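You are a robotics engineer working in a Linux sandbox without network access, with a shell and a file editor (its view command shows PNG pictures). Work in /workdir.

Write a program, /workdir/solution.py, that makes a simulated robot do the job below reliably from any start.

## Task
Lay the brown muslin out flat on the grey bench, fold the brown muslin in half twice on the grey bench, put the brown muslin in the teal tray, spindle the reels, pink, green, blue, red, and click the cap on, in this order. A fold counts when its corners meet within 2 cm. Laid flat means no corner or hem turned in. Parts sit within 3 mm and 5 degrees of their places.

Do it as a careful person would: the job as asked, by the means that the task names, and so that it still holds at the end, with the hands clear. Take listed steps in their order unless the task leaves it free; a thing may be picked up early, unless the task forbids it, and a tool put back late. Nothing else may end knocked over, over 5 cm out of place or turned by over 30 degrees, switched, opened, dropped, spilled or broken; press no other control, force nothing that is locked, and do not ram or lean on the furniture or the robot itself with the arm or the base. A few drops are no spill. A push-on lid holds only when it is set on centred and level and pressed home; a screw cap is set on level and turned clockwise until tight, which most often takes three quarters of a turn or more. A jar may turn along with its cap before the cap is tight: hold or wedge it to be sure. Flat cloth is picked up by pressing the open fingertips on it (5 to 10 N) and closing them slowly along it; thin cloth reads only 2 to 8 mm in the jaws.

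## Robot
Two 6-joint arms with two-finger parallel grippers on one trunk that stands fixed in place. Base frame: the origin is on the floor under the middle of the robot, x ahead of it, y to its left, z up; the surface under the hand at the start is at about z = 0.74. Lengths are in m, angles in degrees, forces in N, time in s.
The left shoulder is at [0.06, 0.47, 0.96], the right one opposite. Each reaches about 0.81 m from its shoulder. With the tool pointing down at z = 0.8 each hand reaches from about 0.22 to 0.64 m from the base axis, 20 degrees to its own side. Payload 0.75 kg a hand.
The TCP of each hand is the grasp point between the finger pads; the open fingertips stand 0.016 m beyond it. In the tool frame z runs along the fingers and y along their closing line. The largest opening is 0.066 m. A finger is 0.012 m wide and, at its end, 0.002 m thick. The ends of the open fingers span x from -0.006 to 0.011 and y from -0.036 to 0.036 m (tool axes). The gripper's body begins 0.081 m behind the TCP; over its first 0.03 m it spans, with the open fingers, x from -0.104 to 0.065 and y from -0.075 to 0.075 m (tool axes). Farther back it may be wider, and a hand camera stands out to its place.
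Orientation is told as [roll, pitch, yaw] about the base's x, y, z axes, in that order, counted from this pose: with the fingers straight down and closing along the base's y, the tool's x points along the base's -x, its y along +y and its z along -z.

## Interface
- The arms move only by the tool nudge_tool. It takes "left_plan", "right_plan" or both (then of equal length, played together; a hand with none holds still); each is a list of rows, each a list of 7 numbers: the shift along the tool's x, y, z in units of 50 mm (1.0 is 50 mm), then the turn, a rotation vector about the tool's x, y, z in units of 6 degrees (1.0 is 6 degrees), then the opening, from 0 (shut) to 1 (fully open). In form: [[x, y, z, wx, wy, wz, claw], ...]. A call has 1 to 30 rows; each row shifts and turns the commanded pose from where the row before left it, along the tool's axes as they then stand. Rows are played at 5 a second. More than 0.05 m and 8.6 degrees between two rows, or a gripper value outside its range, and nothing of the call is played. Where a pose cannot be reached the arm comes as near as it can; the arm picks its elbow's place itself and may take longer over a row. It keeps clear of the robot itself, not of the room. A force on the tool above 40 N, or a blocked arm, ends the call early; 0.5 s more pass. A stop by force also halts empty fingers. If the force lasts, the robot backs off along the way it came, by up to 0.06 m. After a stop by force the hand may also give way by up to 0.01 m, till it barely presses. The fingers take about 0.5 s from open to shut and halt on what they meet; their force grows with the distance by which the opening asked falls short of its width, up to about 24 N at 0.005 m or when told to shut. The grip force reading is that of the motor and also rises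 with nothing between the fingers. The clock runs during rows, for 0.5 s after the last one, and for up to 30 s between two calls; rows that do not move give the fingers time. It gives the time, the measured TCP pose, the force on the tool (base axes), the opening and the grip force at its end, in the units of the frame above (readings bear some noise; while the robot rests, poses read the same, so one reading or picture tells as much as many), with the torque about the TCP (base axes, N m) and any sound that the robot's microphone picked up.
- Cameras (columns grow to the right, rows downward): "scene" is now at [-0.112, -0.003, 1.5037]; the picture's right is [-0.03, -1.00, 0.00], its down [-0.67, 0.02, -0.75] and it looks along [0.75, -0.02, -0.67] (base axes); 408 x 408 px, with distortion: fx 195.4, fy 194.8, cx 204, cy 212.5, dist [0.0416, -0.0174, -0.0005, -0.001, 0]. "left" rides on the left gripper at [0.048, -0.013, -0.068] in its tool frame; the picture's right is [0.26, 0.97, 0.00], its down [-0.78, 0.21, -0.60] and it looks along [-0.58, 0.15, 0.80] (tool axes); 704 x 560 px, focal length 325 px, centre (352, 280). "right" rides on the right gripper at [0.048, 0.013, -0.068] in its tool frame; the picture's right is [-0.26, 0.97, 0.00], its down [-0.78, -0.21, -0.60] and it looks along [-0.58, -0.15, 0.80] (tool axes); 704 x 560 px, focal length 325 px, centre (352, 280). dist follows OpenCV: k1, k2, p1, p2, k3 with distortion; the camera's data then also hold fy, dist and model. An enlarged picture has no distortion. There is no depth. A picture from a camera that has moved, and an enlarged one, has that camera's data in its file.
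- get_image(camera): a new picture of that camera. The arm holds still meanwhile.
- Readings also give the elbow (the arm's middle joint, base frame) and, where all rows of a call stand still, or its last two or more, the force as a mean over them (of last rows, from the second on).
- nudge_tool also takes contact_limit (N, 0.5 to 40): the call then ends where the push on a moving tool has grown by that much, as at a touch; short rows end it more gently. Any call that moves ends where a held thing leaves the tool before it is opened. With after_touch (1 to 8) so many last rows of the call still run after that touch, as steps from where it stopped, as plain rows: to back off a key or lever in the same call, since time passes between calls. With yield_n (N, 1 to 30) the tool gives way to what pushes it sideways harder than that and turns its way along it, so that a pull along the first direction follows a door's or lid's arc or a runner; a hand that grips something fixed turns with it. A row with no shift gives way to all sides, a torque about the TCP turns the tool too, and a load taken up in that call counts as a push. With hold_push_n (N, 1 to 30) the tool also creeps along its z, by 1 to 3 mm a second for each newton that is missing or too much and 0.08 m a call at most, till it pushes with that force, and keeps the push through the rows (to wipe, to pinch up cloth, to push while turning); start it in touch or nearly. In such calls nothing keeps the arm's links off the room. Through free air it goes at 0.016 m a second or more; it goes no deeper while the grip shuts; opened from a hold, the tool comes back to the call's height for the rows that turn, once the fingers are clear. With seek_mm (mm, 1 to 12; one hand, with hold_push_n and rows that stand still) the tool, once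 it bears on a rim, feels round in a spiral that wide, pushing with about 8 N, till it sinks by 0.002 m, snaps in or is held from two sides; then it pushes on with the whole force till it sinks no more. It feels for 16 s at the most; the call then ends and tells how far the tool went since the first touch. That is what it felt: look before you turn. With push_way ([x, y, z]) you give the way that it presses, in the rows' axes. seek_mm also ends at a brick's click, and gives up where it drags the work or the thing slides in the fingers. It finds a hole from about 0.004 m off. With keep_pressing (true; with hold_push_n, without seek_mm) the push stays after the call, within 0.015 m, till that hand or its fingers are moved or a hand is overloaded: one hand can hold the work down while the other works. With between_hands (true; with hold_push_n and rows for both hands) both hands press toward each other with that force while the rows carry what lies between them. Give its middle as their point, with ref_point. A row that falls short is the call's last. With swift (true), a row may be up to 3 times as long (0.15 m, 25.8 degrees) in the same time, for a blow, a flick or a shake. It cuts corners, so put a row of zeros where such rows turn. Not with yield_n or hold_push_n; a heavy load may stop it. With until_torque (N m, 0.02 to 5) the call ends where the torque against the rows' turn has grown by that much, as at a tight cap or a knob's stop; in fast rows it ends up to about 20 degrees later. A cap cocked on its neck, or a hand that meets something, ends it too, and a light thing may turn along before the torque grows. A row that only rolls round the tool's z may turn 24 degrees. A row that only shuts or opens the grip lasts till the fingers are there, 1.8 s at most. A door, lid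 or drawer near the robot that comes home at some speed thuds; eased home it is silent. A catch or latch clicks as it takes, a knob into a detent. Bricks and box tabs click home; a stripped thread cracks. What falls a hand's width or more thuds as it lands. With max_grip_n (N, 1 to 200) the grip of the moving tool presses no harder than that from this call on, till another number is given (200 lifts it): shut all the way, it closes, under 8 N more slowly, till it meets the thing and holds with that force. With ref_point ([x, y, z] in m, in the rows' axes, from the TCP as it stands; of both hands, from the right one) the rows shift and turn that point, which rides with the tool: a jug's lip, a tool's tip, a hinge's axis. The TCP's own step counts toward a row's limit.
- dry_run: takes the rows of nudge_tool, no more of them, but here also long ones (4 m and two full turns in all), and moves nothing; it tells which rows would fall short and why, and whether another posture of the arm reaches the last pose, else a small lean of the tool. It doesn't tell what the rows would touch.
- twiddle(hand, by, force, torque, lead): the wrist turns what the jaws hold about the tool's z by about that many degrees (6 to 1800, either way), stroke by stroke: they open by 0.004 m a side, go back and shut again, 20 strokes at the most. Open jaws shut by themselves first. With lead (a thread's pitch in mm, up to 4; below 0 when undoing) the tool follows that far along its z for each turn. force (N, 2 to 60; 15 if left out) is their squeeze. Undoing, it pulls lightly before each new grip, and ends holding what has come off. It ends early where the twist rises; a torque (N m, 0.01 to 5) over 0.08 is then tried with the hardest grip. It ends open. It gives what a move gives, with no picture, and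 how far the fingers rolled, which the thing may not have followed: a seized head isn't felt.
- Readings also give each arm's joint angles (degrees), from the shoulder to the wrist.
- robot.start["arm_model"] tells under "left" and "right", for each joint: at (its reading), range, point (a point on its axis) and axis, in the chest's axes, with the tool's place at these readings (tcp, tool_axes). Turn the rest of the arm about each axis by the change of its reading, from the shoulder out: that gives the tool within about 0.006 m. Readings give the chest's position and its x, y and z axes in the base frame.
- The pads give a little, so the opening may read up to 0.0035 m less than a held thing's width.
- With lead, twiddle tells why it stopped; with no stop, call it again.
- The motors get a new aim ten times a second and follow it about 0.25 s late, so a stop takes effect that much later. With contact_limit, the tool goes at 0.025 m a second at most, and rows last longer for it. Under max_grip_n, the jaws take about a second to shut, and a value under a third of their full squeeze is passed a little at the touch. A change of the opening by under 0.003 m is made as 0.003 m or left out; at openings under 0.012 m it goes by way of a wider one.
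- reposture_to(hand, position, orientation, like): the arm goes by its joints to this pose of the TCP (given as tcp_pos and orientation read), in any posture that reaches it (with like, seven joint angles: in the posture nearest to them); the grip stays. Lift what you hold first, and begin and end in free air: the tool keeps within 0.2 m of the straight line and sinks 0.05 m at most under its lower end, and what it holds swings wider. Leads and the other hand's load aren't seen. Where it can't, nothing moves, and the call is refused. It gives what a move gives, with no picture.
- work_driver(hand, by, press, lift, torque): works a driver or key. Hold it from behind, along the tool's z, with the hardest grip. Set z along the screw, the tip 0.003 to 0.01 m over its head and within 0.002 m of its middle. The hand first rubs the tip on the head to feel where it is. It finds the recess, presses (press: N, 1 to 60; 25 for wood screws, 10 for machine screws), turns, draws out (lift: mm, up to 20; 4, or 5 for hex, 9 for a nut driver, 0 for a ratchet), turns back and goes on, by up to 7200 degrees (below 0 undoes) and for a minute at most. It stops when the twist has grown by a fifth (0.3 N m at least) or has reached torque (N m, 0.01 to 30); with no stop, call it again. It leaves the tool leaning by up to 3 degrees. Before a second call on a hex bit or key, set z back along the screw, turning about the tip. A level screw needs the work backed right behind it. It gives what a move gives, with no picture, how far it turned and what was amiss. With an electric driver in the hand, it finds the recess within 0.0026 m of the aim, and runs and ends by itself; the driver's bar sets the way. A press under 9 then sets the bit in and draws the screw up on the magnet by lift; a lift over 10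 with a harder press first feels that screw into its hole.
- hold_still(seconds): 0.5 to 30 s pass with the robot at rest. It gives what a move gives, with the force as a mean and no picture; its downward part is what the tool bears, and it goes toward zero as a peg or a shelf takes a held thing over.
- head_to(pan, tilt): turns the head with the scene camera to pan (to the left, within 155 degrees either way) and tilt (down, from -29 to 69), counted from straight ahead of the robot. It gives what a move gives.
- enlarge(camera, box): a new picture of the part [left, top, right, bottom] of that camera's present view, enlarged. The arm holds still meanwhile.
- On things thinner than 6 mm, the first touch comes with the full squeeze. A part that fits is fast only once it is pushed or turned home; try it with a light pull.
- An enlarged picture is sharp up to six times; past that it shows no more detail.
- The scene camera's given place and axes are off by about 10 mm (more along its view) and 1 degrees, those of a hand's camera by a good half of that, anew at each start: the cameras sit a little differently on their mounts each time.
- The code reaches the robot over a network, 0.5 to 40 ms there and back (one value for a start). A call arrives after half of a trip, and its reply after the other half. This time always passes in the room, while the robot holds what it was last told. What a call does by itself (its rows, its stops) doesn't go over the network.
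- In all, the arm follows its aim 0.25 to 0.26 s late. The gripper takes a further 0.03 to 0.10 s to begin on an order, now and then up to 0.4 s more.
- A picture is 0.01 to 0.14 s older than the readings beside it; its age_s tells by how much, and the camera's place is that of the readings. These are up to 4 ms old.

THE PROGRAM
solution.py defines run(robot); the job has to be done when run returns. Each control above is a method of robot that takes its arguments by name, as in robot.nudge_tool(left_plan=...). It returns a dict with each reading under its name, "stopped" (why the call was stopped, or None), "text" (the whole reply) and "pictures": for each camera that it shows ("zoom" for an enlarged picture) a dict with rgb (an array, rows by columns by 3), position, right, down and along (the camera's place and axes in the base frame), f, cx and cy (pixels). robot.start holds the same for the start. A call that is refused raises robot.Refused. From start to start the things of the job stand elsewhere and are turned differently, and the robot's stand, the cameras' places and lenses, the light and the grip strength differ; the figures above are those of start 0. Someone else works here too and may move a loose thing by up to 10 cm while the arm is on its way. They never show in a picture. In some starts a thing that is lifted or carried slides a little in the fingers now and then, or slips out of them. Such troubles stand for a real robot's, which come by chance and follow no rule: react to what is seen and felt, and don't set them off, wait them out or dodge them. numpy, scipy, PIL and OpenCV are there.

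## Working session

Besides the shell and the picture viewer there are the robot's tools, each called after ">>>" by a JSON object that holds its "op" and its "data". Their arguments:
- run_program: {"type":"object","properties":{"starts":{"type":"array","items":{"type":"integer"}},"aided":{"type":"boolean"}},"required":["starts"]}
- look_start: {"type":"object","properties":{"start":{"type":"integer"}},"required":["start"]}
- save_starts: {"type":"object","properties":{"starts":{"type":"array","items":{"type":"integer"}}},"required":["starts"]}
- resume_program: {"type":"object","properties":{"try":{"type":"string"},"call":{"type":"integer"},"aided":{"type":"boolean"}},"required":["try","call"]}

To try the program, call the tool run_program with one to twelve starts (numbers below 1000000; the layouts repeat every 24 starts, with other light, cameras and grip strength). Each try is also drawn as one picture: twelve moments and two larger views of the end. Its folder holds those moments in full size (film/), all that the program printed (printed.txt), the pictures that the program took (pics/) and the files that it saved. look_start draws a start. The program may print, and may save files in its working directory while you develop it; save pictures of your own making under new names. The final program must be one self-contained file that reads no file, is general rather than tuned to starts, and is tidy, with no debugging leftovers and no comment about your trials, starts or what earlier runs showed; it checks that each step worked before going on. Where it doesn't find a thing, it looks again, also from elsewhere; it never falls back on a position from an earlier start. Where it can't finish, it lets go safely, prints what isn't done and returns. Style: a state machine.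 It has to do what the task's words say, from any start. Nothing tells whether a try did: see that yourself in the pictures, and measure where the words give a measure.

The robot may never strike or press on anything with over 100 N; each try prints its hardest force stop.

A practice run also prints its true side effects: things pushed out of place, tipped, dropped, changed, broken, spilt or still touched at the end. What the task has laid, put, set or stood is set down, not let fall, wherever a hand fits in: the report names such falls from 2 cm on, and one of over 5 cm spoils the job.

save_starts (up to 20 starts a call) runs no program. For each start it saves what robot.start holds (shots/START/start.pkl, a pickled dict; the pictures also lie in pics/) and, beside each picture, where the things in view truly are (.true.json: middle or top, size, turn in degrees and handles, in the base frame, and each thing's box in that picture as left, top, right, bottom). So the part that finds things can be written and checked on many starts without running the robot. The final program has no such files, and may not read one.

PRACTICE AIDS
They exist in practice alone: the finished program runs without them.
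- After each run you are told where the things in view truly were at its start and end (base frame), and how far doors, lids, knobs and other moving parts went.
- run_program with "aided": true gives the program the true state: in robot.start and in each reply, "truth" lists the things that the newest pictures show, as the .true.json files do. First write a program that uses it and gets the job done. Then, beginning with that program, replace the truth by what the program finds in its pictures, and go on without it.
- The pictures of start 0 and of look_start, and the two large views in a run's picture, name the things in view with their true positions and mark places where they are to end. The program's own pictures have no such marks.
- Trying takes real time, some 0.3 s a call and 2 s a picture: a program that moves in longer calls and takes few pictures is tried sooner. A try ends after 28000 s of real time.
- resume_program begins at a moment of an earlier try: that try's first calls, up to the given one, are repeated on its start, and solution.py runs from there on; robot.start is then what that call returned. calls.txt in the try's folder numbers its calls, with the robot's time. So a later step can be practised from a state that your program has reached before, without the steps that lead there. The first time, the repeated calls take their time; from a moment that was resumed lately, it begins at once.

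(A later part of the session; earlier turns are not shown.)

View /workdir/view/a.png

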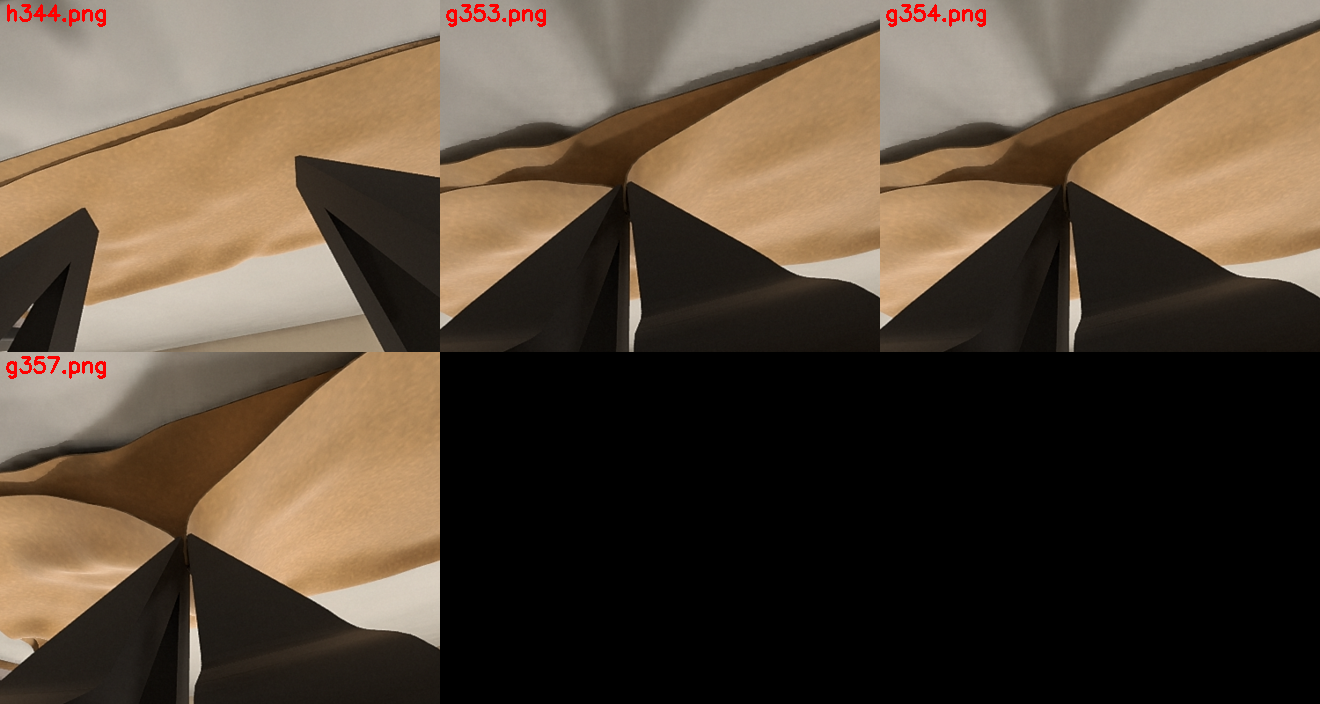

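```bash
cd /workdir; wc -l src/*.py; cat src/g_muslin.py
```

```text
   328 src/a_geometry.py
   143 src/b_rig.py
   348 src/c_vision.py
   250 src/d_calibration.py
    73 src/e_handling.py
   136 src/f_parts.py
   619 src/g_muslin.py
   435 src/h_spindle.py
   205 src/y_job.py
     6 src/z_run.py
  2543 total


# ---------------------------------------------------------------- the muslin

# The open fingers of a grip stand on both sides of a tip ("across"), on the cloth ("on"), or just inside a straight "edge".
Grip = namedtuple("Grip", "kind target spot axes opening")

PINCH_OPENING, PINCH_PRESS = 0.042, 6.0
BITE = 0.017            # a corner sticks out that far beyond a grip across it
EDGE_INSET = 0.012      # a grip at an edge lies that far inside it
FLAP = 0.06             # a pinch leaves a kink, so it keeps that far from the corners
CLOSE_SPAN = 0.152      # between the fingertips, when they hold the second crease
CLOSE_LEAN = 24.0       # the right hand then leans that far, to leave room for the left
PAIR_REACH = 0.232      # the farthest to the left that both hands reach so
STRIP_WITHIN_REACH = 0.267      # the least x at which the right hand so reaches the hems
FOUR_LAYERS = 0.0024, 0.0065    # what they read in the jaws; more is a fold that stands crosswise and holds them apart
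RIDGE_PINCHES = 0.042, 0.032, 0.038     # the openings to try for the pinch that raises the ridge of the second fold
# How far the strip has been drawn, and the opening and height of the fingers that keep its pleat upright.
PLEAT_GUIDE = ((0.025, 0.024, 0.013), (0.05, 0.02, 0.013), (0.06, 0.02, 0.013), (0.07, 0.02, 0.013))
# Distance still to go and height of a hand that lays a hanging cloth out behind it, in cloth lengths.
LAY_ROUTE = ((1.15, 1.06), (1.15, 0.92), (0.8, 0.85), (0.57, 0.64), (0.36, 0.43), (0.18, 0.22), (0.06, 0.1), (0.0, 0.055))
# Share of the way and height of a hand that trails a hanging cloth out.
TRAIL_ROUTE = ((0.0, 0.46), (0.15, 0.42), (0.4, 0.33), (0.65, 0.24), (0.85, 0.17), (1.0, 0.11))
# Distance from the bench's front edge, height and tilt of hands that lay the cloth out toward that edge, its flap beyond it.
FLAT_ROUTE = ((0.32, 0.31, 0), (0.32, 0.27, 0), (0.21, 0.25, 0), (0.14, 0.19, -5), (0.07, 0.125, -15), (0.01, 0.08, -25),
              (-0.025, 0.055, -30), (-0.025, 0.018, -30))
# Distance from the bench's front edge and height of hands that hang the cloth before that edge and draw it up over it.
OPEN_DRAPE = ((0.07, 0.33), (0.02, 0.35), (-0.05, 0.35)), ((-0.05, 0.2), (0.05, 0.18), (0.14, 0.135), (0.24, 0.07), (0.3, 0.03), (0.325, 0.014))
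FOLDED_DRAPE = ((0.07, 0.21), (-0.04, 0.21), (-0.04, 0.1)), ((0.03, 0.085), (0.1, 0.05), (0.155, 0.025), (0.175, 0.01))
# The same for the twice folded cloth, at the bench's edge and at the tray's wall, with the tilt of the right hand.
SQUARE_DRAPE = ((-0.035, 0.2, 0), (-0.035, 0.1, 0)), ((0.03, 0.088, 0), (0.1, 0.05, -12), (0.15, 0.025, -25), (0.172, 0.011, -25))
TRAY_DRAPE = ((-0.035, 0.23, 0), (-0.035, 0.13, 0)), ((0.03, 0.118, 0), (0.1, 0.08, 0), (0.165, 0.043, 0), (0.2, 0.016, 0))


def bench_pose(spot, axes, rise=0.0):
    """The pose with the fingertips that far above the spot."""
    return tip_pose(at_height(spot, BENCH_Z + 0.002 + rise + FINGERTIP_HALF_WIDTH * abs(axes[2, 0])), axes)


def tilted(axes, degrees):
    """The axes turned so that the fingers point that much farther ahead of the robot."""
    return turn([0.0, -np.radians(degrees), 0.0]) @ axes


def hover_pose(grip):
    """The pose from which the hand's camera sees the spot of the grip."""
    return bench_pose(grip.spot - 0.04 * grip.axes[:2, 2], grip.axes, 0.05)


class Muslin:
    """Spreading, folding and carrying the muslin on the free part of the bench."""

    def __init__(self, rig, front, right, posts):
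        self.rig, self.front, self.right, self.posts = rig, front, right, posts
        self.place = np.array([front + 0.032, max(right + 0.02, -0.04)])    # of the near right corner, laid flat
        self.square_middle = min(right + 0.088, 0.03)                       # y of the hands that lay the second fold down
        self.near = np.array([front + 0.2, right + 0.15])
        self.chance = np.random.default_rng(0)
        self.moves = []         # what has been tried since the cloth was last opened up or lay flat

    # -- looking

    def see(self):
        """The cloth on the free part of the bench, or else anywhere on it."""
        chart, sheet = Chart((self.front - 0.002, -0.45), (0.95, 0.85), 0.0015), None
        for size in ((0.46, 0.6), (0.46, 1.3)):
            view = self.rig.scene_view(at_height(rectangle((self.front + 0.21, self.right + 0.2), size, 0.0), BENCH_Z))
            with contextlib.suppress(Trouble):
                sheet = Sheet(view, chart, self.near, 0.004)
            if sheet and view.sees(at_height(sheet.edge, BENCH_Z), 5).all():
                break
        if sheet is None:
            raise Trouble("the muslin is not in sight")
        self.near = sheet.middle
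        snap(self.rig, sheet)  #D
        return sheet

    def see_close(self, hand, spot, radius=0.075):
        low = np.maximum(spot - radius, [self.front, -np.inf])
        view = self.rig.look(hand)
        save(f'h{self.rig.ncall:03d}', view)  #D
        return Sheet(view, Chart(low, spot + radius, radius / 110), spot, 0.0006)

    @staticmethod
    def is_flat(sheet):
        tips = sheet.corners(0.15)
        sides = [norm(a.corner - b.corner) for a, b in zip(tips, tips[1:] + tips[:1])]
        return (all(abs(tip.angle - 90) < 9 and tip.crooked < 0.007 and tip.blunt < 0.008 for tip in tips)
                and min(sides) > CLOTH_SIDE - 0.017 and sheet.share > 0.94)

    def is_flat_but_near(self, sheet):
        """Whether the cloth lies flat as far as it lies on the bench, but too near to its edge."""
        _, right, left, _ = sheet.corners(0.12)
        hem, reach = left.corner - right.corner, (left.corner[0] + right.corner[0]) / 2 - self.front
        return (all(abs(tip.angle - 90) < 9 and tip.crooked < 0.007 and tip.blunt < 0.008 for tip in (left, right))
                and norm(hem) > CLOTH_SIDE - 0.017 and abs(heading(hem) - 90) < 12 and sheet.share > 0.96 * min(reach / CLOTH_SIDE, 1.0)
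                and 0.22 < min(left.corner[0], right.corner[0]) - self.front < CLOTH_SIDE + 0.012)

    def see_in_tray(self, tray):
        corners = rectangle(tray[:2], np.full(2, TRAY_SIZE - 0.008), tray[2])
        view = self.rig.scene_view(at_height(corners, BENCH_Z), 0.02)
        sheet = Sheet(view, Chart(corners.min(0), corners.max(0), 0.001), tray, 0.004, TRAY_FLOOR)
        snap(self.rig, sheet)  #D
        return sheet

    @staticmethod
    def is_folded(sheet, times, slack=0.0):
        """Whether the outline is that of the cloth folded so many times, edge on edge, with its crease across the bench."""
        tips = sheet.corners()
        over = np.array([norm(a.corner - b.corner) for a, b in zip(tips, tips[1:] + tips[:1])]) - np.tile(
            [CLOTH_SIDE / 2, CLOTH_SIDE / times], 2)
        log('   folded', times, f3(over * 1000, 0), f3(sheet.share * 2 ** times, 2))  #D
        return (all(abs(tip.angle - 90) < 28 and tip.blunt < 0.014 for tip in tips) and -0.018 - slack < over.min()
                and over.max() < 0.013 + slack and sheet.share * 2 ** times < 1.12)

    def lies_ready(self, sheet):
        """Whether the cloth lies flat, and where both hands can fold it."""
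        return self.is_flat(sheet) and sheet.edge[:, 0].min() > self.front + 0.003 and all(self.side_grips(sheet).values())

    # -- taking hold

    def fits(self, hand, spot, axes, opening):
        fingers, pose = spot + np.outer((1, -1), opening / 2 * axes[:2, 1]), bench_pose(spot, axes)
        return (fingers[:, 0].min() > self.front + 0.002 and fingers[:, 1].min() > self.right - 0.065
                and platform_gap(pose) > 0.004 and all(clearance(hand, pose, width, self.posts) > 0.006 for width in (opening, opening / 2, 0)))

    def plan_grip(self, hand, sheet, target, yaw=None):
        """The cost of the best way for that hand to pinch the cloth at the target, and that grip; or None."""
        arm, options = self.rig.arms[hand], []
        wanted = arm.heading_to(target) if yaw is None else yaw
        for turned in range(-60, 61, 15):
            spot = sheet.pinch_spot(target, wanted + turned, PINCH_OPENING)
            axes = None if spot is None else arm.level_grip(at_height(spot, BENCH_Z), wanted + turned)
            if axes is not None and self.fits(hand, spot, axes, PINCH_OPENING):
                options.append((abs(turned) / (100 if yaw is None else 30) + 100 * norm(spot - target) + (lean_of(axes) / 25) ** 2,
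                                Grip("on", target, spot, axes, PINCH_OPENING)))
        return min(options, key=lambda option: option[0], default=None)

    @staticmethod
    def straddles(sheet, tip, yaw):
        """Spots and openings for a grip across the tip, the best first."""
        ways = ((sheet.straddle_spot(tip, yaw, opening, share * BITE), opening)
                for share in (1.0, 0.85, 0.7) for opening in (0.064, 0.054))
        return ((spot, opening) for spot, opening in ways if spot is not None)

    def plan_tip(self, hand, sheet, tip):
        """Like plan_grip, for a grip across the tip or else as near to it as can be."""
        arm, options = self.rig.arms[hand], [self.plan_grip(hand, sheet, tip.point)]
        for turned in range(-110, 111, 10):
            yaw = arm.heading_to(tip.point) + turned
            askew = abs(wrap(yaw - heading(tip.inward), 180))
            for rank, (spot, opening) in enumerate(self.straddles(sheet, tip, yaw) if askew < 35 else ()):
                axes = arm.level_grip(at_height(spot, BENCH_Z), yaw)
                if axes is not None and self.fits(hand, spot, axes, opening):
                    options.append((askew / 40 + abs(turned) / 150 + rank / 5 + (lean_of(axes) / 25) ** 2,
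                                    Grip("across", tip.point, spot, axes, opening)))
                    break
        return min(filter(None, options), key=lambda option: option[0], default=None)

    def edge_grip(self, hand, point, inward, yaw, inset=EDGE_INSET, opening=PINCH_OPENING):
        """The grip just inside that point of an edge, or None."""
        spot = point + inset * inward
        axes = self.rig.arms[hand].level_grip(at_height(spot, BENCH_Z), yaw)
        if axes is None or not self.fits(hand, spot, axes, opening):
            return None
        return Grip("edge", point, spot, axes, opening)

    def side_grips(self, sheet, along=None):
        """The grips on the left and the right hem, that far from the near corners or else in the middle."""
        near_right, far_right, far_left, near_left = sheet.corners()
        if along is None:
            points = {"left": (near_left.corner + far_left.corner) / 2, "right": (near_right.corner + far_right.corner) / 2}
        else:
            points = {"left": sheet.beside(near_left.index, -along), "right": sheet.beside(near_right.index, along)}
        return {h: self.edge_grip(h, points[h], inward, heading(inward))
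                for h in HANDS for inward in [unit(points[OTHER[h]] - points[h])]}

    def hover(self, grips):
        travel(self.rig, {h: hover_pose(g) for h, g in grips.items()}, 0.86, opening={h: FULL_OPENING for h in grips}, step=0.045)

    def aim(self, hand, grip):
        """The grip as the hand's own camera sees it from just above."""
        sheet = self.see_close(hand, grip.spot)
        if grip.kind == "edge":
            shift = sheet.edge_shift(grip.target, unit(grip.spot - grip.target), 0.0, 0.024)
            return grip._replace(target=grip.target + shift, spot=grip.spot + shift)
        tips = [tip for tip in sheet.tips(0.024) if grip.kind == "across" and norm(tip.point - grip.target) < 0.03]
        for tip in sorted(tips, key=lambda tip: norm(tip.point - grip.target)):
            for spot, opening in self.straddles(sheet, tip, yaw_of(grip.axes)):
                if self.fits(hand, spot, grip.axes, opening):
                    return grip._replace(target=tip.point, spot=spot, opening=opening)
        spot = sheet.pinch_spot(grip.spot, yaw_of(grip.axes), PINCH_OPENING)
        if spot is None or norm(spot - grip.spot) > 0.035 or not self.fits(hand, spot, grip.axes, PINCH_OPENING):
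            raise Trouble("the muslin is not where it was seen")
        return grip._replace(kind="on", spot=spot, opening=PINCH_OPENING)

    def holds(self, hand):
        return self.rig.jaws[hand] == 0 and self.rig.opening(hand) > 0.0005

    def pinch(self, hand, grip, press):
        """From just above, press the open fingertips down and shut them slowly; tells whether they caught the cloth."""
        rig = self.rig
        down = bench_pose(grip.spot, grip.axes, grip.opening / 2 * abs(grip.axes[2, 1]))
        rig.move({hand: (down[0] + 0.015 * UP, grip.axes)}, within=0.002, opening={hand: grip.opening})
        if norm(rig.pose(hand)[0] - down[0]) > 0.025:
            raise Trouble("a hand did not get down to the muslin")
        rig.follow({hand: [down, rig.arms[hand].pressing_pose(*down, -0.7 * press * UP)]}, step=0.008, pressing=True)
        rig.set_jaws({hand: grip.opening}, rows=2, **pushing_down(rig, hand, press))
        log('  pressed', grip.kind, f3(grip.spot), 'yaw', round(yaw_of(grip.axes)), st(rig, hand))  #D
        for _ in range(4):
            if not rig.set_jaws({hand: 0.0}, rows=max(1 + int(rig.jaws[hand] / 0.007), 6), **pushing_down(rig, hand, press)):
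                break
            rig.jaws[hand], rig.aim[hand] = rig.opening(hand), read_pose(rig.reading, hand)
        rig.follow({hand: [bench_pose(grip.spot, grip.axes, rise) for rise in (0.0, 0.015)]}, step=0.012)
        log('  shut', st(rig, hand)); save(f'g{rig.ncall:03d}', rig.look(hand))  #D
        if not self.holds(hand):
            rig.move({hand: hover_pose(grip)}, opening={hand: FULL_OPENING})
        return self.holds(hand)

    def take(self, hand, grip):
        """Aim from above and take the cloth; gives the grip as it was made."""
        for _ in range(3):
            grip = self.aim(hand, grip)
            if self.pinch(hand, grip, PINCH_PRESS - (grip.kind == "across")):
                return grip
        raise Trouble("the fingers did not catch the muslin")

    # -- carrying

    def carry(self, routes, step=0.03, within=None):
        """Take the cloth through waypoints (tip, axes), the hands leaning as far as their arms need."""
        rig = self.rig
        poses = {h: [reachable_pose(rig, h, tip, axes) for tip, axes in route] for h, route in routes.items()}
        stopped = rig.follow(poses, step=step) or rig.correct({h: route[-1] for h, route in poses.items()}, within)
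        if stopped or not all(self.holds(hand) for hand in routes):
            raise Trouble("the muslin slipped out of the fingers")

    def glide(self, goals, step=0.035):
        """Carry the cloth straight to each hand's (tip, axes)."""
< truncated lines 252-410 >
... a.index)
            rest = rest[(rest - a.point) @ inward > FLAP - 0.005]
            if not (0.24 < length < 0.365 and bow < 0.04 and len(rest)):
                continue
            right, left = sorted((rest[0], rest[-1]), key=lambda point: point[1])
            plans = {hand: self.plan_grip(hand, sheet, point, heading(left - right) - 90)
                     for hand, point in (("left", left), ("right", right))}
            log('  hem', f3(a.point), f3(b.point), [p and f3(p[0], 1) for p in plans.values()])  #D
            if all(plans.values()) and hands_apart({h: hover_pose(grip) for h, (_, grip) in plans.items()}) > 0.03:
                doubt = abs(length - 0.338) / 0.03 + bow / 0.012 + corner_doubt(a) + corner_doubt(b) - 2 * inward[0]
                choices.append((doubt + sum(cost for cost, _ in plans.values()) / 4 + self.chance.random(),
                                {h: grip for h, (_, grip) in plans.items()}))
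        return min(choices, key=lambda choice: choice[0])[1] if choices else None

    def take_both(self, grips):
        if not all(grips.values()):
            raise Trouble("the muslin is out of reach")
        self.hover(grips)
        return {hand: self.take(hand, grip) for hand, grip in grips.items()}

    def lay_by_hem(self, sheet):
        """Hang the cloth from both hands and draw it over the bench's edge, so that its lower hem lies open."""
        rig = self.rig
        span = (rig.tip("left") - rig.tip("right"))[:2]
        apart, centre, middle = norm(span) - 0.015, rig.tip("right")[:2] + span / 2, self.place[1] + CLOTH_SIDE / 2 + 0.005
        axes = {h: pointing(np.clip(wrap(yaw_of(rig.pose(h)[1]) + 90 - heading(span)), -80, 80)) for h in HANDS}
        lifted = {h: (at_height(centre + SIDE[h] * apart / 2 * unit(span) + 0.4 * (sheet.middle - centre), BENCH_Z + 0.15),
                      pointing(yaw_of(rig.pose(h)[1]))) for h in HANDS}
        if all(rig.arms[h].leaned_to_reach(*lifted[h]) is not None for h in HANDS):
            self.glide(lifted)
        self.glide({h: (np.array([self.front + 0.12, middle + SIDE[h] * apart / 2, BENCH_Z + 0.33]), axes[h]) for h in HANDS})
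        log('  lay rough', f3(apart))  #D
        self.drape(middle, self.stretch(CLOTH_SIDE - 0.03), axes, OPEN_DRAPE)
        self.release(HANDS)

    def lay_flat(self, grips):
        """Lay the cloth out toward the robot, with the flap beyond the grips hanging over the edge, and draw that up."""
        rig, grips = self.rig, self.take_both(grips)
        apart, middle = norm(grips["left"].spot - grips["right"].spot) - 0.002, self.place[1] + CLOTH_SIDE / 2 - 0.015
        self.glide({h: (at_height(grip.spot + (0.06, 0.0), BENCH_Z + 0.16), grip.axes) for h, grip in grips.items()})
        routes = {h: [(np.array([self.front + x, middle + SIDE[h] * apart / 2, BENCH_Z + up]), tilted(pointing(-SIDE[h] * 90), tilt))
                      for x, up, tilt in FLAT_ROUTE] for h in HANDS}
        log('  lay fine', f3(apart))  #D
        self.glide({h: route[0] for h, route in routes.items()})
        self.carry({h: route[1:] for h, route in routes.items()}, step=0.022)
        checkpoint(JOB[0], 'overhang')  #D
        self.slide(self.see(), middle)

    def slide(self, sheet, middle):
        """Press the fingertips on the cloth behind its far corners, and slide it on until it lies well on the bench.

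        The strokes draw apart a little, which keeps the cloth taut between them."""
        rig, strokes = self.rig, {}
        for hand, behind in (("left", 0.04), ("right", 0.07)):
            side = sheet.edge[SIDE[hand] * (sheet.edge[:, 1] - middle) > 0.08]
            far = max(side[:, 0].max(initial=0.0), self.front + 0.21)
            spots = [np.array([x - behind, middle + SIDE[hand] * (CLOTH_SIDE / 2 - inset)])
                     for x, inset in zip(np.linspace(far, self.place[0] + CLOTH_SIDE, 5), (0.04, 0.029, 0.026, 0.024, 0.022))]
            axes = reachable_pose(rig, hand, at_height(spots[-1], BENCH_Z + 0.002), pointing(rig.arms[hand].heading_to(spots[2])))[1]
            strokes[hand] = [rig.arms[hand].pressing_pose(*bench_pose(spot, axes), -(2.5 + lean_of(axes) / 10) * UP) for spot in spots]
        for hand, ((place, axes), *_) in strokes.items():
            if rig.jaws[hand] == 0:
                self.let_go([hand], 0.03)
            travel(rig, {hand: (place + 0.025 * UP, axes)}, 0.83, opening={hand: 0.008})
            rig.follow({hand: [(place, axes)]}, step=0.01, pressing=True)
            log('  press', st(rig, hand))  #D
        rig.follow({h: stroke[1:] for h, stroke in strokes.items()}, step=0.012, pressing=True)
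        log('  drawn', *[st(rig, h) for h in HANDS])  #D
        rig.follow({h: [(stroke[-1][0] + 0.05 * UP, stroke[-1][1])] for h, stroke in strokes.items()}, step=0.015)
        park(rig)

    def drape(self, middle, apart, axes, route):
        """Hang the cloth in front of the bench and draw it up over the edge, which strokes its hem out."""
        for part, step in zip(route, (0.03, 0.023)):
            self.carry({h: [(np.array([self.front + x, middle + SIDE[h] * apart / 2, BENCH_Z + up]), axes[h]) for x, up in part]
                        for h in HANDS}, step)

    # -- folding

    def fold_once(self, sheet):
        """Lift the cloth by the middles of two hems, so that its halves hang together, and lay them down."""
        grips = self.take_both(self.side_grips(sheet))
        self.drape_strip(grips, min(norm(grips["left"].spot - grips["right"].spot) - 0.002, CLOTH_SIDE - 0.026))

    @staticmethod
    def is_strip(sheet):
        """Whether the cloth still lies folded once, if with a pleat across it."""
        near_right, far_right, far_left, near_left = (tip.corner for tip in sheet.corners())
        return (0.37 < sheet.share < 0.54 and norm(far_left - far_right) > 0.26 and abs(heading(far_left - far_right) - 90) < 25
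                and max(abs(norm(end) - CLOTH_SIDE / 2) for end in (far_left - near_left, far_right - near_right)) < 0.02)

    def smooth_strip(self, sheet):
        """Lift the cloth by the ends of its first crease and lay it down anew."""
        near_right, far_right, far_left, near_left = (tip.corner for tip in sheet.corners())
        grips = {}
        for hand, end, inward in (("left", far_left, unit(near_left - far_left)), ("right", far_right, unit(near_right - far_right))):
            aside = SIDE[hand] * perp(inward)
            grips[hand] = self.close_grip(hand, end, 0.006 * inward + 0.016 * aside, tilted(pointing(heading(aside)), -10), 0.03)
        self.drape_strip(self.take_crease(grips, {h: (0.0005, FOUR_LAYERS[1]) for h in HANDS}), CLOTH_SIDE - 0.035)

    def drape_strip(self, grips, apart):
        checkpoint(JOB[0], 'gripped')  #D
        self.carry({h: [(at_height(grip.spot, BENCH_Z + up), grip.axes) for up in (0.08, 0.2)] for h, grip in grips.items()}, 0.025)
        peek(self.rig, 'lifted')  #D
        hang, draw = FOLDED_DRAPE
        draw += ((draw[-1][0] + max(STRIP_WITHIN_REACH - self.front, 0.001), draw[-1][1]),)
        self.drape(self.right + 0.16, apart, {h: pointing(-SIDE[h] * 90) for h in HANDS}, (hang, draw))
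        self.release(HANDS, 0.03, rows=4)
        peek(self.rig, 'once')  #D

    def fold_twice(self, sheet, opening):
        """Lift the strip by the middles of its long edges, turn it in the air and lay it down as a square.

        A pinch at the hems would take the top layer alone. So the left hand pinches the crease, which raises a ridge
        through both layers, and the right hand takes that."""
        near_right, far_right, far_left, near_left = (tip.corner for tip in sheet.corners())
        crease, hems = (far_left + far_right) / 2, (near_left + near_right) / 2
        along = unit(crease - hems)
        left = self.take_one("left", self.edge_grip("left", crease, -along, heading(along), 0.009, opening))
        self.carry({"left": [(at_height(left.spot, BENCH_Z + 0.008), left.axes)]})
        near_right, _, _, near_left = (tip.corner for tip in self.see().corners())
        log('  pleat', opening, f3(CLOTH_SIDE - norm(near_left - near_right)), f3(((near_left + near_right) / 2 - hems) * 1000, 0))  #D
        hems += perp(along) * (perp(along) @ ((near_left + near_right) / 2 - hems))
        self.take_pleat(left, self.close_grip("right", hems, 0.015 * along, pointing(heading(along), CLOSE_LEAN), 0.026), along)
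        peek(self.rig, 'ridge')  #D
        checkpoint(JOB[0], 'gripped2')  #D
        self.drape_square(((0.0, 0.11), (0.0, 0.2)), np.array([self.front, self.square_middle]), SQUARE_DRAPE)

    def take_pleat(self, left, right, along):
        """The left hand draws the strip along, so that the ridge grows into a pleat. The right fingers go with it,
        clear of the flat cloth, and keep it upright; then they come down and shut at its foot."""
        rig = self.rig
        self.hover({"right": right})
        spot = right.spot + self.see_close("right", right.spot).edge_shift(right.target, along, 0.02, 0.05)
        rig.move({"right": bench_pose(spot, right.axes, PLEAT_GUIDE[0][2])}, within=0.002, opening={"right": right.opening}, step=0.015)
        save(f'g{rig.ncall:03d}', rig.look("right"))  #D
        for pull, opening, rise in PLEAT_GUIDE:
            here = spot + 0.9 * pull * along
            axes = reachable_pose(rig, "right", at_height(here, BENCH_Z + 0.003), right.axes)[1]
            rig.move({"left": bench_pose(left.spot + pull * along, left.axes, 0.006), "right": bench_pose(here, axes, rise)},
                     step=0.01, opening={"right": opening})
            if pull >= 0.05:
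                log('  guide', f3(here), st(rig, "right")); save(f'g{rig.ncall:03d}', rig.look("right"))  #D
                rig.move({"right": bench_pose(here, axes, 0.003)}, within=0.002, step=0.01, opening={"right": 0.015})
                rig.set_jaws({"right": 0.0})
                log('  pleat shut', st(rig, "right"), [round(1000 * norm((p - rig.tip('right'))[:2])) for p in (peek(rig, 'shut') or tcorners(rig))] if TRUTH else ''); save(f'g{rig.ncall:03d}', rig.look("right"))  #D
                if FOUR_LAYERS[0] <= rig.opening("right") <= FOUR_LAYERS[1]:
                    return
                rig.set_jaws({"right": opening})
                rig.move({"right": bench_pose(here, axes, rise)}, step=0.01)
        raise Trouble("the fingers did not catch all layers")

    def close_grip(self, hand, target, inset, axes, opening):
        """A grip with both hands close together and turned alike."""
        axes = reachable_pose(self.rig, hand, at_height(target + inset, BENCH_Z + 0.003), axes)[1]
        return Grip("edge", target, target + inset, axes, opening)

    def take_crease(self, grips, readings):
        """Take a crease by its ends, so that the jaws read within these limits. The hands are tilted, so that one finger
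        scoops it off the bench before the other touches the top layer."""
        rig, along = self.rig, unit(grips["left"].target - grips["right"].target)
        inward = perp(along)
        self.hover(grips)
        for hand, grip in grips.items():
            for deeper in (0.0, 0.003, -0.002, 0.005):
                near, aside = self.see_close(hand, grip.target), -SIDE[hand] * along
                shift = (near.edge_shift(grip.target + 0.025 * aside, inward, 0.0, 0.02)
                         + near.edge_shift(grip.target + 0.03 * inward, aside, 0.0, 0.02))
                grips[hand] = grip = grip._replace(target=grip.target + shift, spot=grip.spot + shift)
                if self.pinch(hand, grip._replace(spot=grip.spot + deeper * inward), 4.0):
                    if readings[hand][0] <= rig.opening(hand) <= readings[hand][1]:
                        break
                    rig.move({hand: bench_pose(grip.spot, grip.axes, 0.005)}, step=0.01)
                    rig.set_jaws({hand: 0.022}, rows=2)
                    rig.move({hand: (rig.pose(hand)[0] + 0.025 * UP, grip.axes)}, step=0.02)
                    rig.move({hand: hover_pose(grip)}, opening={hand: FULL_OPENING})
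            else:
                raise Trouble("the fingers did not catch the crease")
            peek(self.rig, hand, PAIRS[1])  #D
        return grips

    def lay_in_tray(self, sheet, tray):
        """Lift the square by the ends of its crease and lay it in the tray, which stands beside it."""
        _, far_right, far_left, _ = (tip.corner for tip in sheet.corners())
        along = unit(far_left - far_right)
        inward, yaw = perp(along), heading(along)
        self.take_crease({"left": self.close_grip("left", far_left, 0.006 * inward - 0.022 * along, tilted(pointing(yaw), -10), 0.03),
                          "right": self.close_grip("right", far_right, 0.011 * inward + 0.016 * along,
                                                   tilted(pointing(yaw, CLOSE_LEAN + 2), -25), 0.034)},
                         {"left": (0.0005, FOUR_LAYERS[1]), "right": FOUR_LAYERS})
        checkpoint(JOB[0], 'gripped3')  #D
        wall = np.array([tray[0] - TRAY_SIZE / 2, min(tray[1] - 0.015, PAIR_REACH)])
        self.drape_square(((0.01, 0.05), (0.05, 0.13), (0.1, 0.23)), wall, TRAY_DRAPE)

    def drape_square(self, lift, edge, route):
        """Lift the cloth by its second crease, hang it before an edge and draw it up over that."""
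        left, right = (self.rig.tip(h) for h in HANDS)
        start, yaw, apart = (left + right)[:2] / 2, heading(left - right), min(norm(left - right) - 0.002, CLOSE_SPAN)

        def carry(stations, step):
            self.carry({h: [(at_height(middle + SIDE[h] * apart / 2 * toward(way), BENCH_Z + up),
                             tilted(pointing(way, CLOSE_LEAN), tilt) if h == "right" else pointing(way))
                            for middle, up, way, tilt in stations] for h in HANDS}, step)

        carry([(start + back * perp(toward(yaw)), up, yaw, 0) for back, up in lift], 0.023)
        peek(self.rig, 'lifted', PAIRS[1]); log('  lifted w', self.rig.opening('left'), self.rig.opening('right'), f3(self.rig.tip('left') - self.rig.tip('right'))); save(f'g{self.rig.ncall:03d}', self.rig.look('right'))  #D
        start, end = start + lift[-1][0] * perp(toward(yaw)), edge + (0.07, 0.0)
        carry([(start + t * (end - start), lift[-1][1], yaw + t * (90 - yaw), 0) for t in (0.25, 0.5, 0.75, 1.0)], 0.022)
        for part, step in zip(route, (0.03, 0.022)):
            carry([(edge + (x, 0.0), up, 90, tilt) for x, up, tilt in part], step)
        self.release(HANDS, 0.03, rows=4)
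        peek(self.rig, 'laid', PAIRS[1])  #D

    def take_off(self, sheet, tray):
        """Lift the cloth off the tray."""
        posts = self.posts
        self.posts = posts + [(*point, 0.006, BENCH_Z + TRAY_HEIGHT) for point in
                              polygon_edges(rectangle(tray[:2], np.full(2, TRAY_SIZE - 0.005), tray[2]), 0.0, 22, 0.0)[0][:, :2]]
        try:
            self.fetch(sheet)
        finally:
            self.posts = posts
```

```bash
cd /workdir; cat src/y_job.py; cat src/z_run.py; cat dev/t54.py
```

```text
# ---------------------------------------------------------------- the job

class Job:
    """The state machine. Each state does or checks one step, and names the state that follows."""

    # State: how often it may be entered, the state that follows trouble in it, and the first step that is not done in it.
    STATES = {"survey": (3, "survey", 0), "move_tray_aside": (50, "move_tray_aside", 0), "spread": (30, "spread", 0),
              "fold_once": (8, "spread", 1), "fold_twice": (20, "smooth_strip", 1), "smooth_strip": (16, "spread", 1),
              "fetch_tray": (16, "fetch_tray", 2),
              "stow": (8, "check_tray", 2), "check_tray": (12, "check_tray", 2), "move_tray_back": (6, "move_tray_back", 3),
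              "find_spindle": (4, "find_spindle", 4), "thread_reel": (24, "check_reel", 4), "check_reel": (30, "check_reel", 4),
              "put_cap_on": (14, "check_cap", 5), "check_cap": (18, "check_cap", 5)}
    STEPS = ("laying the muslin flat", "folding it twice", "putting it in the tray", "putting the tray back",
             "spindling the reels", "clicking the cap on")

    def __init__(self, robot):
        self.rig = Rig(robot)
        self.state, self.visits = "survey", dict.fromkeys(self.STATES, 0)
        self.muslin = self.spindle = self.tray = self.tray_home = None
        self.trouble, self.taken_off, self.ridge_pinches = None, False, []

    def step(self):
        state = self.state
        most, fallback, _ = self.STATES[state]
        self.visits[state] += 1
        if self.visits[state] > most:
            self.give_up()
            return
        try:
            self.state = getattr(self, state)()
        except Trouble as trouble:
            log('TROUBLE', state, trouble)  #D
            self.state, self.trouble = fallback, trouble
            self.let_go()

    def let_go(self):
        """Set down what the hands hold and take them away, as far as that can be done."""
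        phase = self.STATES[self.state][2]
        actions = [] if self.muslin is None else [self.muslin.put_down] if phase < 4 else [self.spindle.put_away]
        for action in actions + [lambda: withdraw(self.rig)]:
            with contextlib.suppress(Trouble):
                action()

    def give_up(self):
        self.let_go()
        print(f"Gave up in '{self.state}' ({self.trouble}). Not done:", "; ".join(self.STEPS[self.STATES[self.state][2]:]))
        self.state = "done"

    # -- getting ready

    def survey(self):
        rig = self.rig
        rig.call("head_to", pan=0, tilt=48)
        rig.move(PARKED, opening={h: FULL_OPENING for h in HANDS})
        rig.scene = View(rig.call("get_image", camera="scene")["pictures"]["scene"])
        survey = Survey(rig)
        survey.take_pictures()
        agreement = survey.solve()
        if min(agreement.values()) < 0.55:
            for errors in (rig.scene_error, *(arm.errors for arm in rig.arms.values())):
                errors[:] = 0.0
            raise Trouble("the cameras do not agree")
        log(agreement, survey.board, survey.tray, survey.bench)  #D
        rig.scene = rig.scene.moved(rig.scene.place + rig.scene_error[:3], turn(rig.scene_error[3:]) @ rig.scene.axes)
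        rig.board = self.board = survey.board  #D
        front, right = survey.bench[0], survey.board[1] + 0.17
        self.spindle = Spindle(rig, survey.board, front, guess_spindle(survey.shots[1]["view"], survey.board),
                               {name: hole - UP * REEL_HEIGHT / 2 for name, hole in survey.holes.items()})
        self.muslin = Muslin(rig, front, right, self.spindle.posts())
        return "move_tray_aside"

    def tray_is_at(self, place):
        zone = at_height([[0.2, -0.1], [0.2, 0.75], [0.75, 0.2]], BENCH_Z)
        self.tray = find_tray(self.rig.scene_view(zone))
        log('  tray', f3(self.tray), 'true', f3(gauge(self, TRUTH['teal tray']['centre'])) if TRUTH else '')  #D
        return norm((self.tray - place)[:2]) < 0.012 and abs(self.tray[2] - place[2]) < 6

    def move_tray_aside(self):
        """The tray stands where the muslin is to lie, so it is slid out of the way for a while."""
        aside = np.array([self.muslin.front + 0.135, self.muslin.right + 0.67, 0.0])
        if self.tray_is_at(aside):
            return "spread"
        tray, rest, sheet = self.tray, aside[1] - self.tray[1], self.muslin.see()
        if np.abs((sheet.edge - tray[:2]) @ turn(UP * np.radians(tray[2]))[:2, :2]).max(1).min() < TRAY_SIZE / 2 + 0.006 \
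                and not self.taken_off:
            self.muslin.take_off(sheet, tray)
            self.taken_off = True
            return "move_tray_aside"
        self.taken_off = False
        slide_tray(self.rig, tray, [np.array([aside[0], tray[1] + share * rest, turned * tray[2]])
                                    for share, turned in ((0.12, 0.5), (0.33, 0.0), (1.0, 0.0))])
        self.tray_home = tray if self.tray_home is None else self.tray_home
        return "move_tray_aside"

    # -- the muslin

    def spread(self):
        sheet = self.muslin.see()
        if self.muslin.lies_ready(sheet):
            self.muslin.moves.clear()
            return "fold_once"
        self.trouble = "the muslin does not lie flat"
        self.muslin.open_further(sheet)
        return "move_tray_aside"

    def fold_once(self):
        sheet = self.muslin.see()
        if not self.muslin.lies_ready(sheet):
            raise Trouble("the muslin no longer lies flat")
        self.muslin.fold_once(sheet)
        self.ridge_pinches = list(RIDGE_PINCHES)
        return "fold_twice"

    def fold_twice(self):
        sheet = self.muslin.see()
        if not self.muslin.is_folded(sheet, 1):
            self.trouble = "the corners of the first fold do not meet"
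            return "spread"
        self.muslin.fold_twice(sheet, self.ridge_pinches.pop(0))
        return "fetch_tray"

    def smooth_strip(self):
        sheet = self.muslin.see()
        if not (self.ridge_pinches and self.muslin.is_strip(sheet)):
            return "spread"
        self.muslin.smooth_strip(sheet)
        return "fold_twice"

    def fetch_tray(self):
        """Both hands reach the tray only close beside the folded muslin."""
        sheet = self.muslin.see()
        if not self.muslin.is_folded(sheet, 2):
            self.trouble = "the corners of the second fold do not meet"
            return "move_tray_aside"
        beside = np.array([TRAY_WITHIN_REACH, sheet.edge[:, 1].max() + TRAY_SIZE / 2 + 0.01, 0.0])
        if self.tray_is_at(beside):
            return "stow"
        slide_tray(self.rig, self.tray, [beside])
        return "fetch_tray"

    def stow(self):
        self.muslin.lay_in_tray(self.muslin.see(), self.tray)
        return "check_tray"

    def check_tray(self):
        self.tray_is_at(self.tray)
        try:
            sheet = self.muslin.see_in_tray(self.tray)
        except Trouble:
            return "fetch_tray"
        if self.muslin.is_folded(sheet, 2, slack=0.016):
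            return "move_tray_back"
        self.trouble = "the muslin does not lie folded in the tray"
        return "move_tray_aside"

    def move_tray_back(self):
        if self.tray_is_at(self.tray_home):
            log('home', f3(tcorners(self.rig)) if TRUTH else '')  #D
            return "find_spindle"
        slide_tray(self.rig, self.tray, [self.tray_home])
        return "move_tray_back"

    # -- the reels and the cap

    def next_reel(self):
        return list(REEL_RADIUS)[len(self.spindle.threaded)]

    def find_spindle(self):
        self.spindle.see_tip()
        return "thread_reel"

    def thread_reel(self):
        if not self.spindle.pick_up(self.next_reel()):
            self.spindle.set_down()
            return "thread_reel"
        self.spindle.thread()
        return "check_reel"

    def check_reel(self):
        name = self.next_reel()
        if self.spindle.top_reel(self.spindle.see_tip(), len(self.spindle.threaded) + 1) is not None:
            self.spindle.threaded.append(name)
            self.spindle.places.pop(name, None)
        return "put_cap_on" if len(self.spindle.threaded) == len(REEL_RADIUS) else "thread_reel"

    def put_cap_on(self):
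        self.spindle.see_tip(CAP_TURN)
        if not self.spindle.pick_up("cap"):
            self.spindle.set_down()
            return "put_cap_on"
        self.spindle.click_on()
        return "check_cap"

    def check_cap(self):
        gap = self.spindle.cap_gap()
        if gap is None:
            return "put_cap_on"
        if gap > 0.003:
            self.trouble = "the cap is not home"
            self.spindle.press_cap(gap)
            return "check_cap"
        park(self.rig)
        return "done"


def run(robot):
    job = Job(robot)
    while job.state != "done":
        job.step()
def STOP(job,t): return job.state!='fold_twice' or t>5
def _pop():
    L=open('/workdir/dev/queue.txt').read().splitlines(); open('/workdir/dev/queue.txt','w').write('\n'.join(L[1:])); return eval('dict('+L[0]+')')
def pk(rig,tag):
    save(f'g{rig.ncall:03d}', rig.look("right")); rig.call('get_image',camera='scene'); c=tcorners(rig); t=rig.tip('right')
    log('>>',tag,[round(1000*norm((p-t)[:2])) for p in c],f3((c[:,1]-t[1])*1000,0),'w',rig.opening('left'),st(rig,'right'))
def f2(self,sheet,o=None):
    V=_pop(); log(V); rig=self.rig; self.square_middle=min(self.right+0.088,0.03)
    near_right, far_right, far_left, near_left = (tip.corner for tip in sheet.corners())
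    crease, hems = (far_left + far_right) / 2, (near_left + near_right) / 2
    along = unit(crease - hems)
    right = self.close_grip("right", hems, V['inset'] * along, pointing(heading(along), CLOSE_LEAN), V['w'])
    self.hover({"right": right})
    spot = right.spot + self.see_close("right", right.spot).edge_shift(hems, along, 0.0, 0.03)
    self.pinch('right',right._replace(spot=spot),V.get('press',4.0)); pk(rig,'shut')
    rig.follow({"right":[bench_pose(spot, right.axes, 0.04)]},step=0.02); pk(rig,'up')
Muslin.fold_twice=f2
def ft(self):
    self.muslin.fold_twice(self.muslin.see()); return 'fetch_tray'
Job.fold_twice=ft
```

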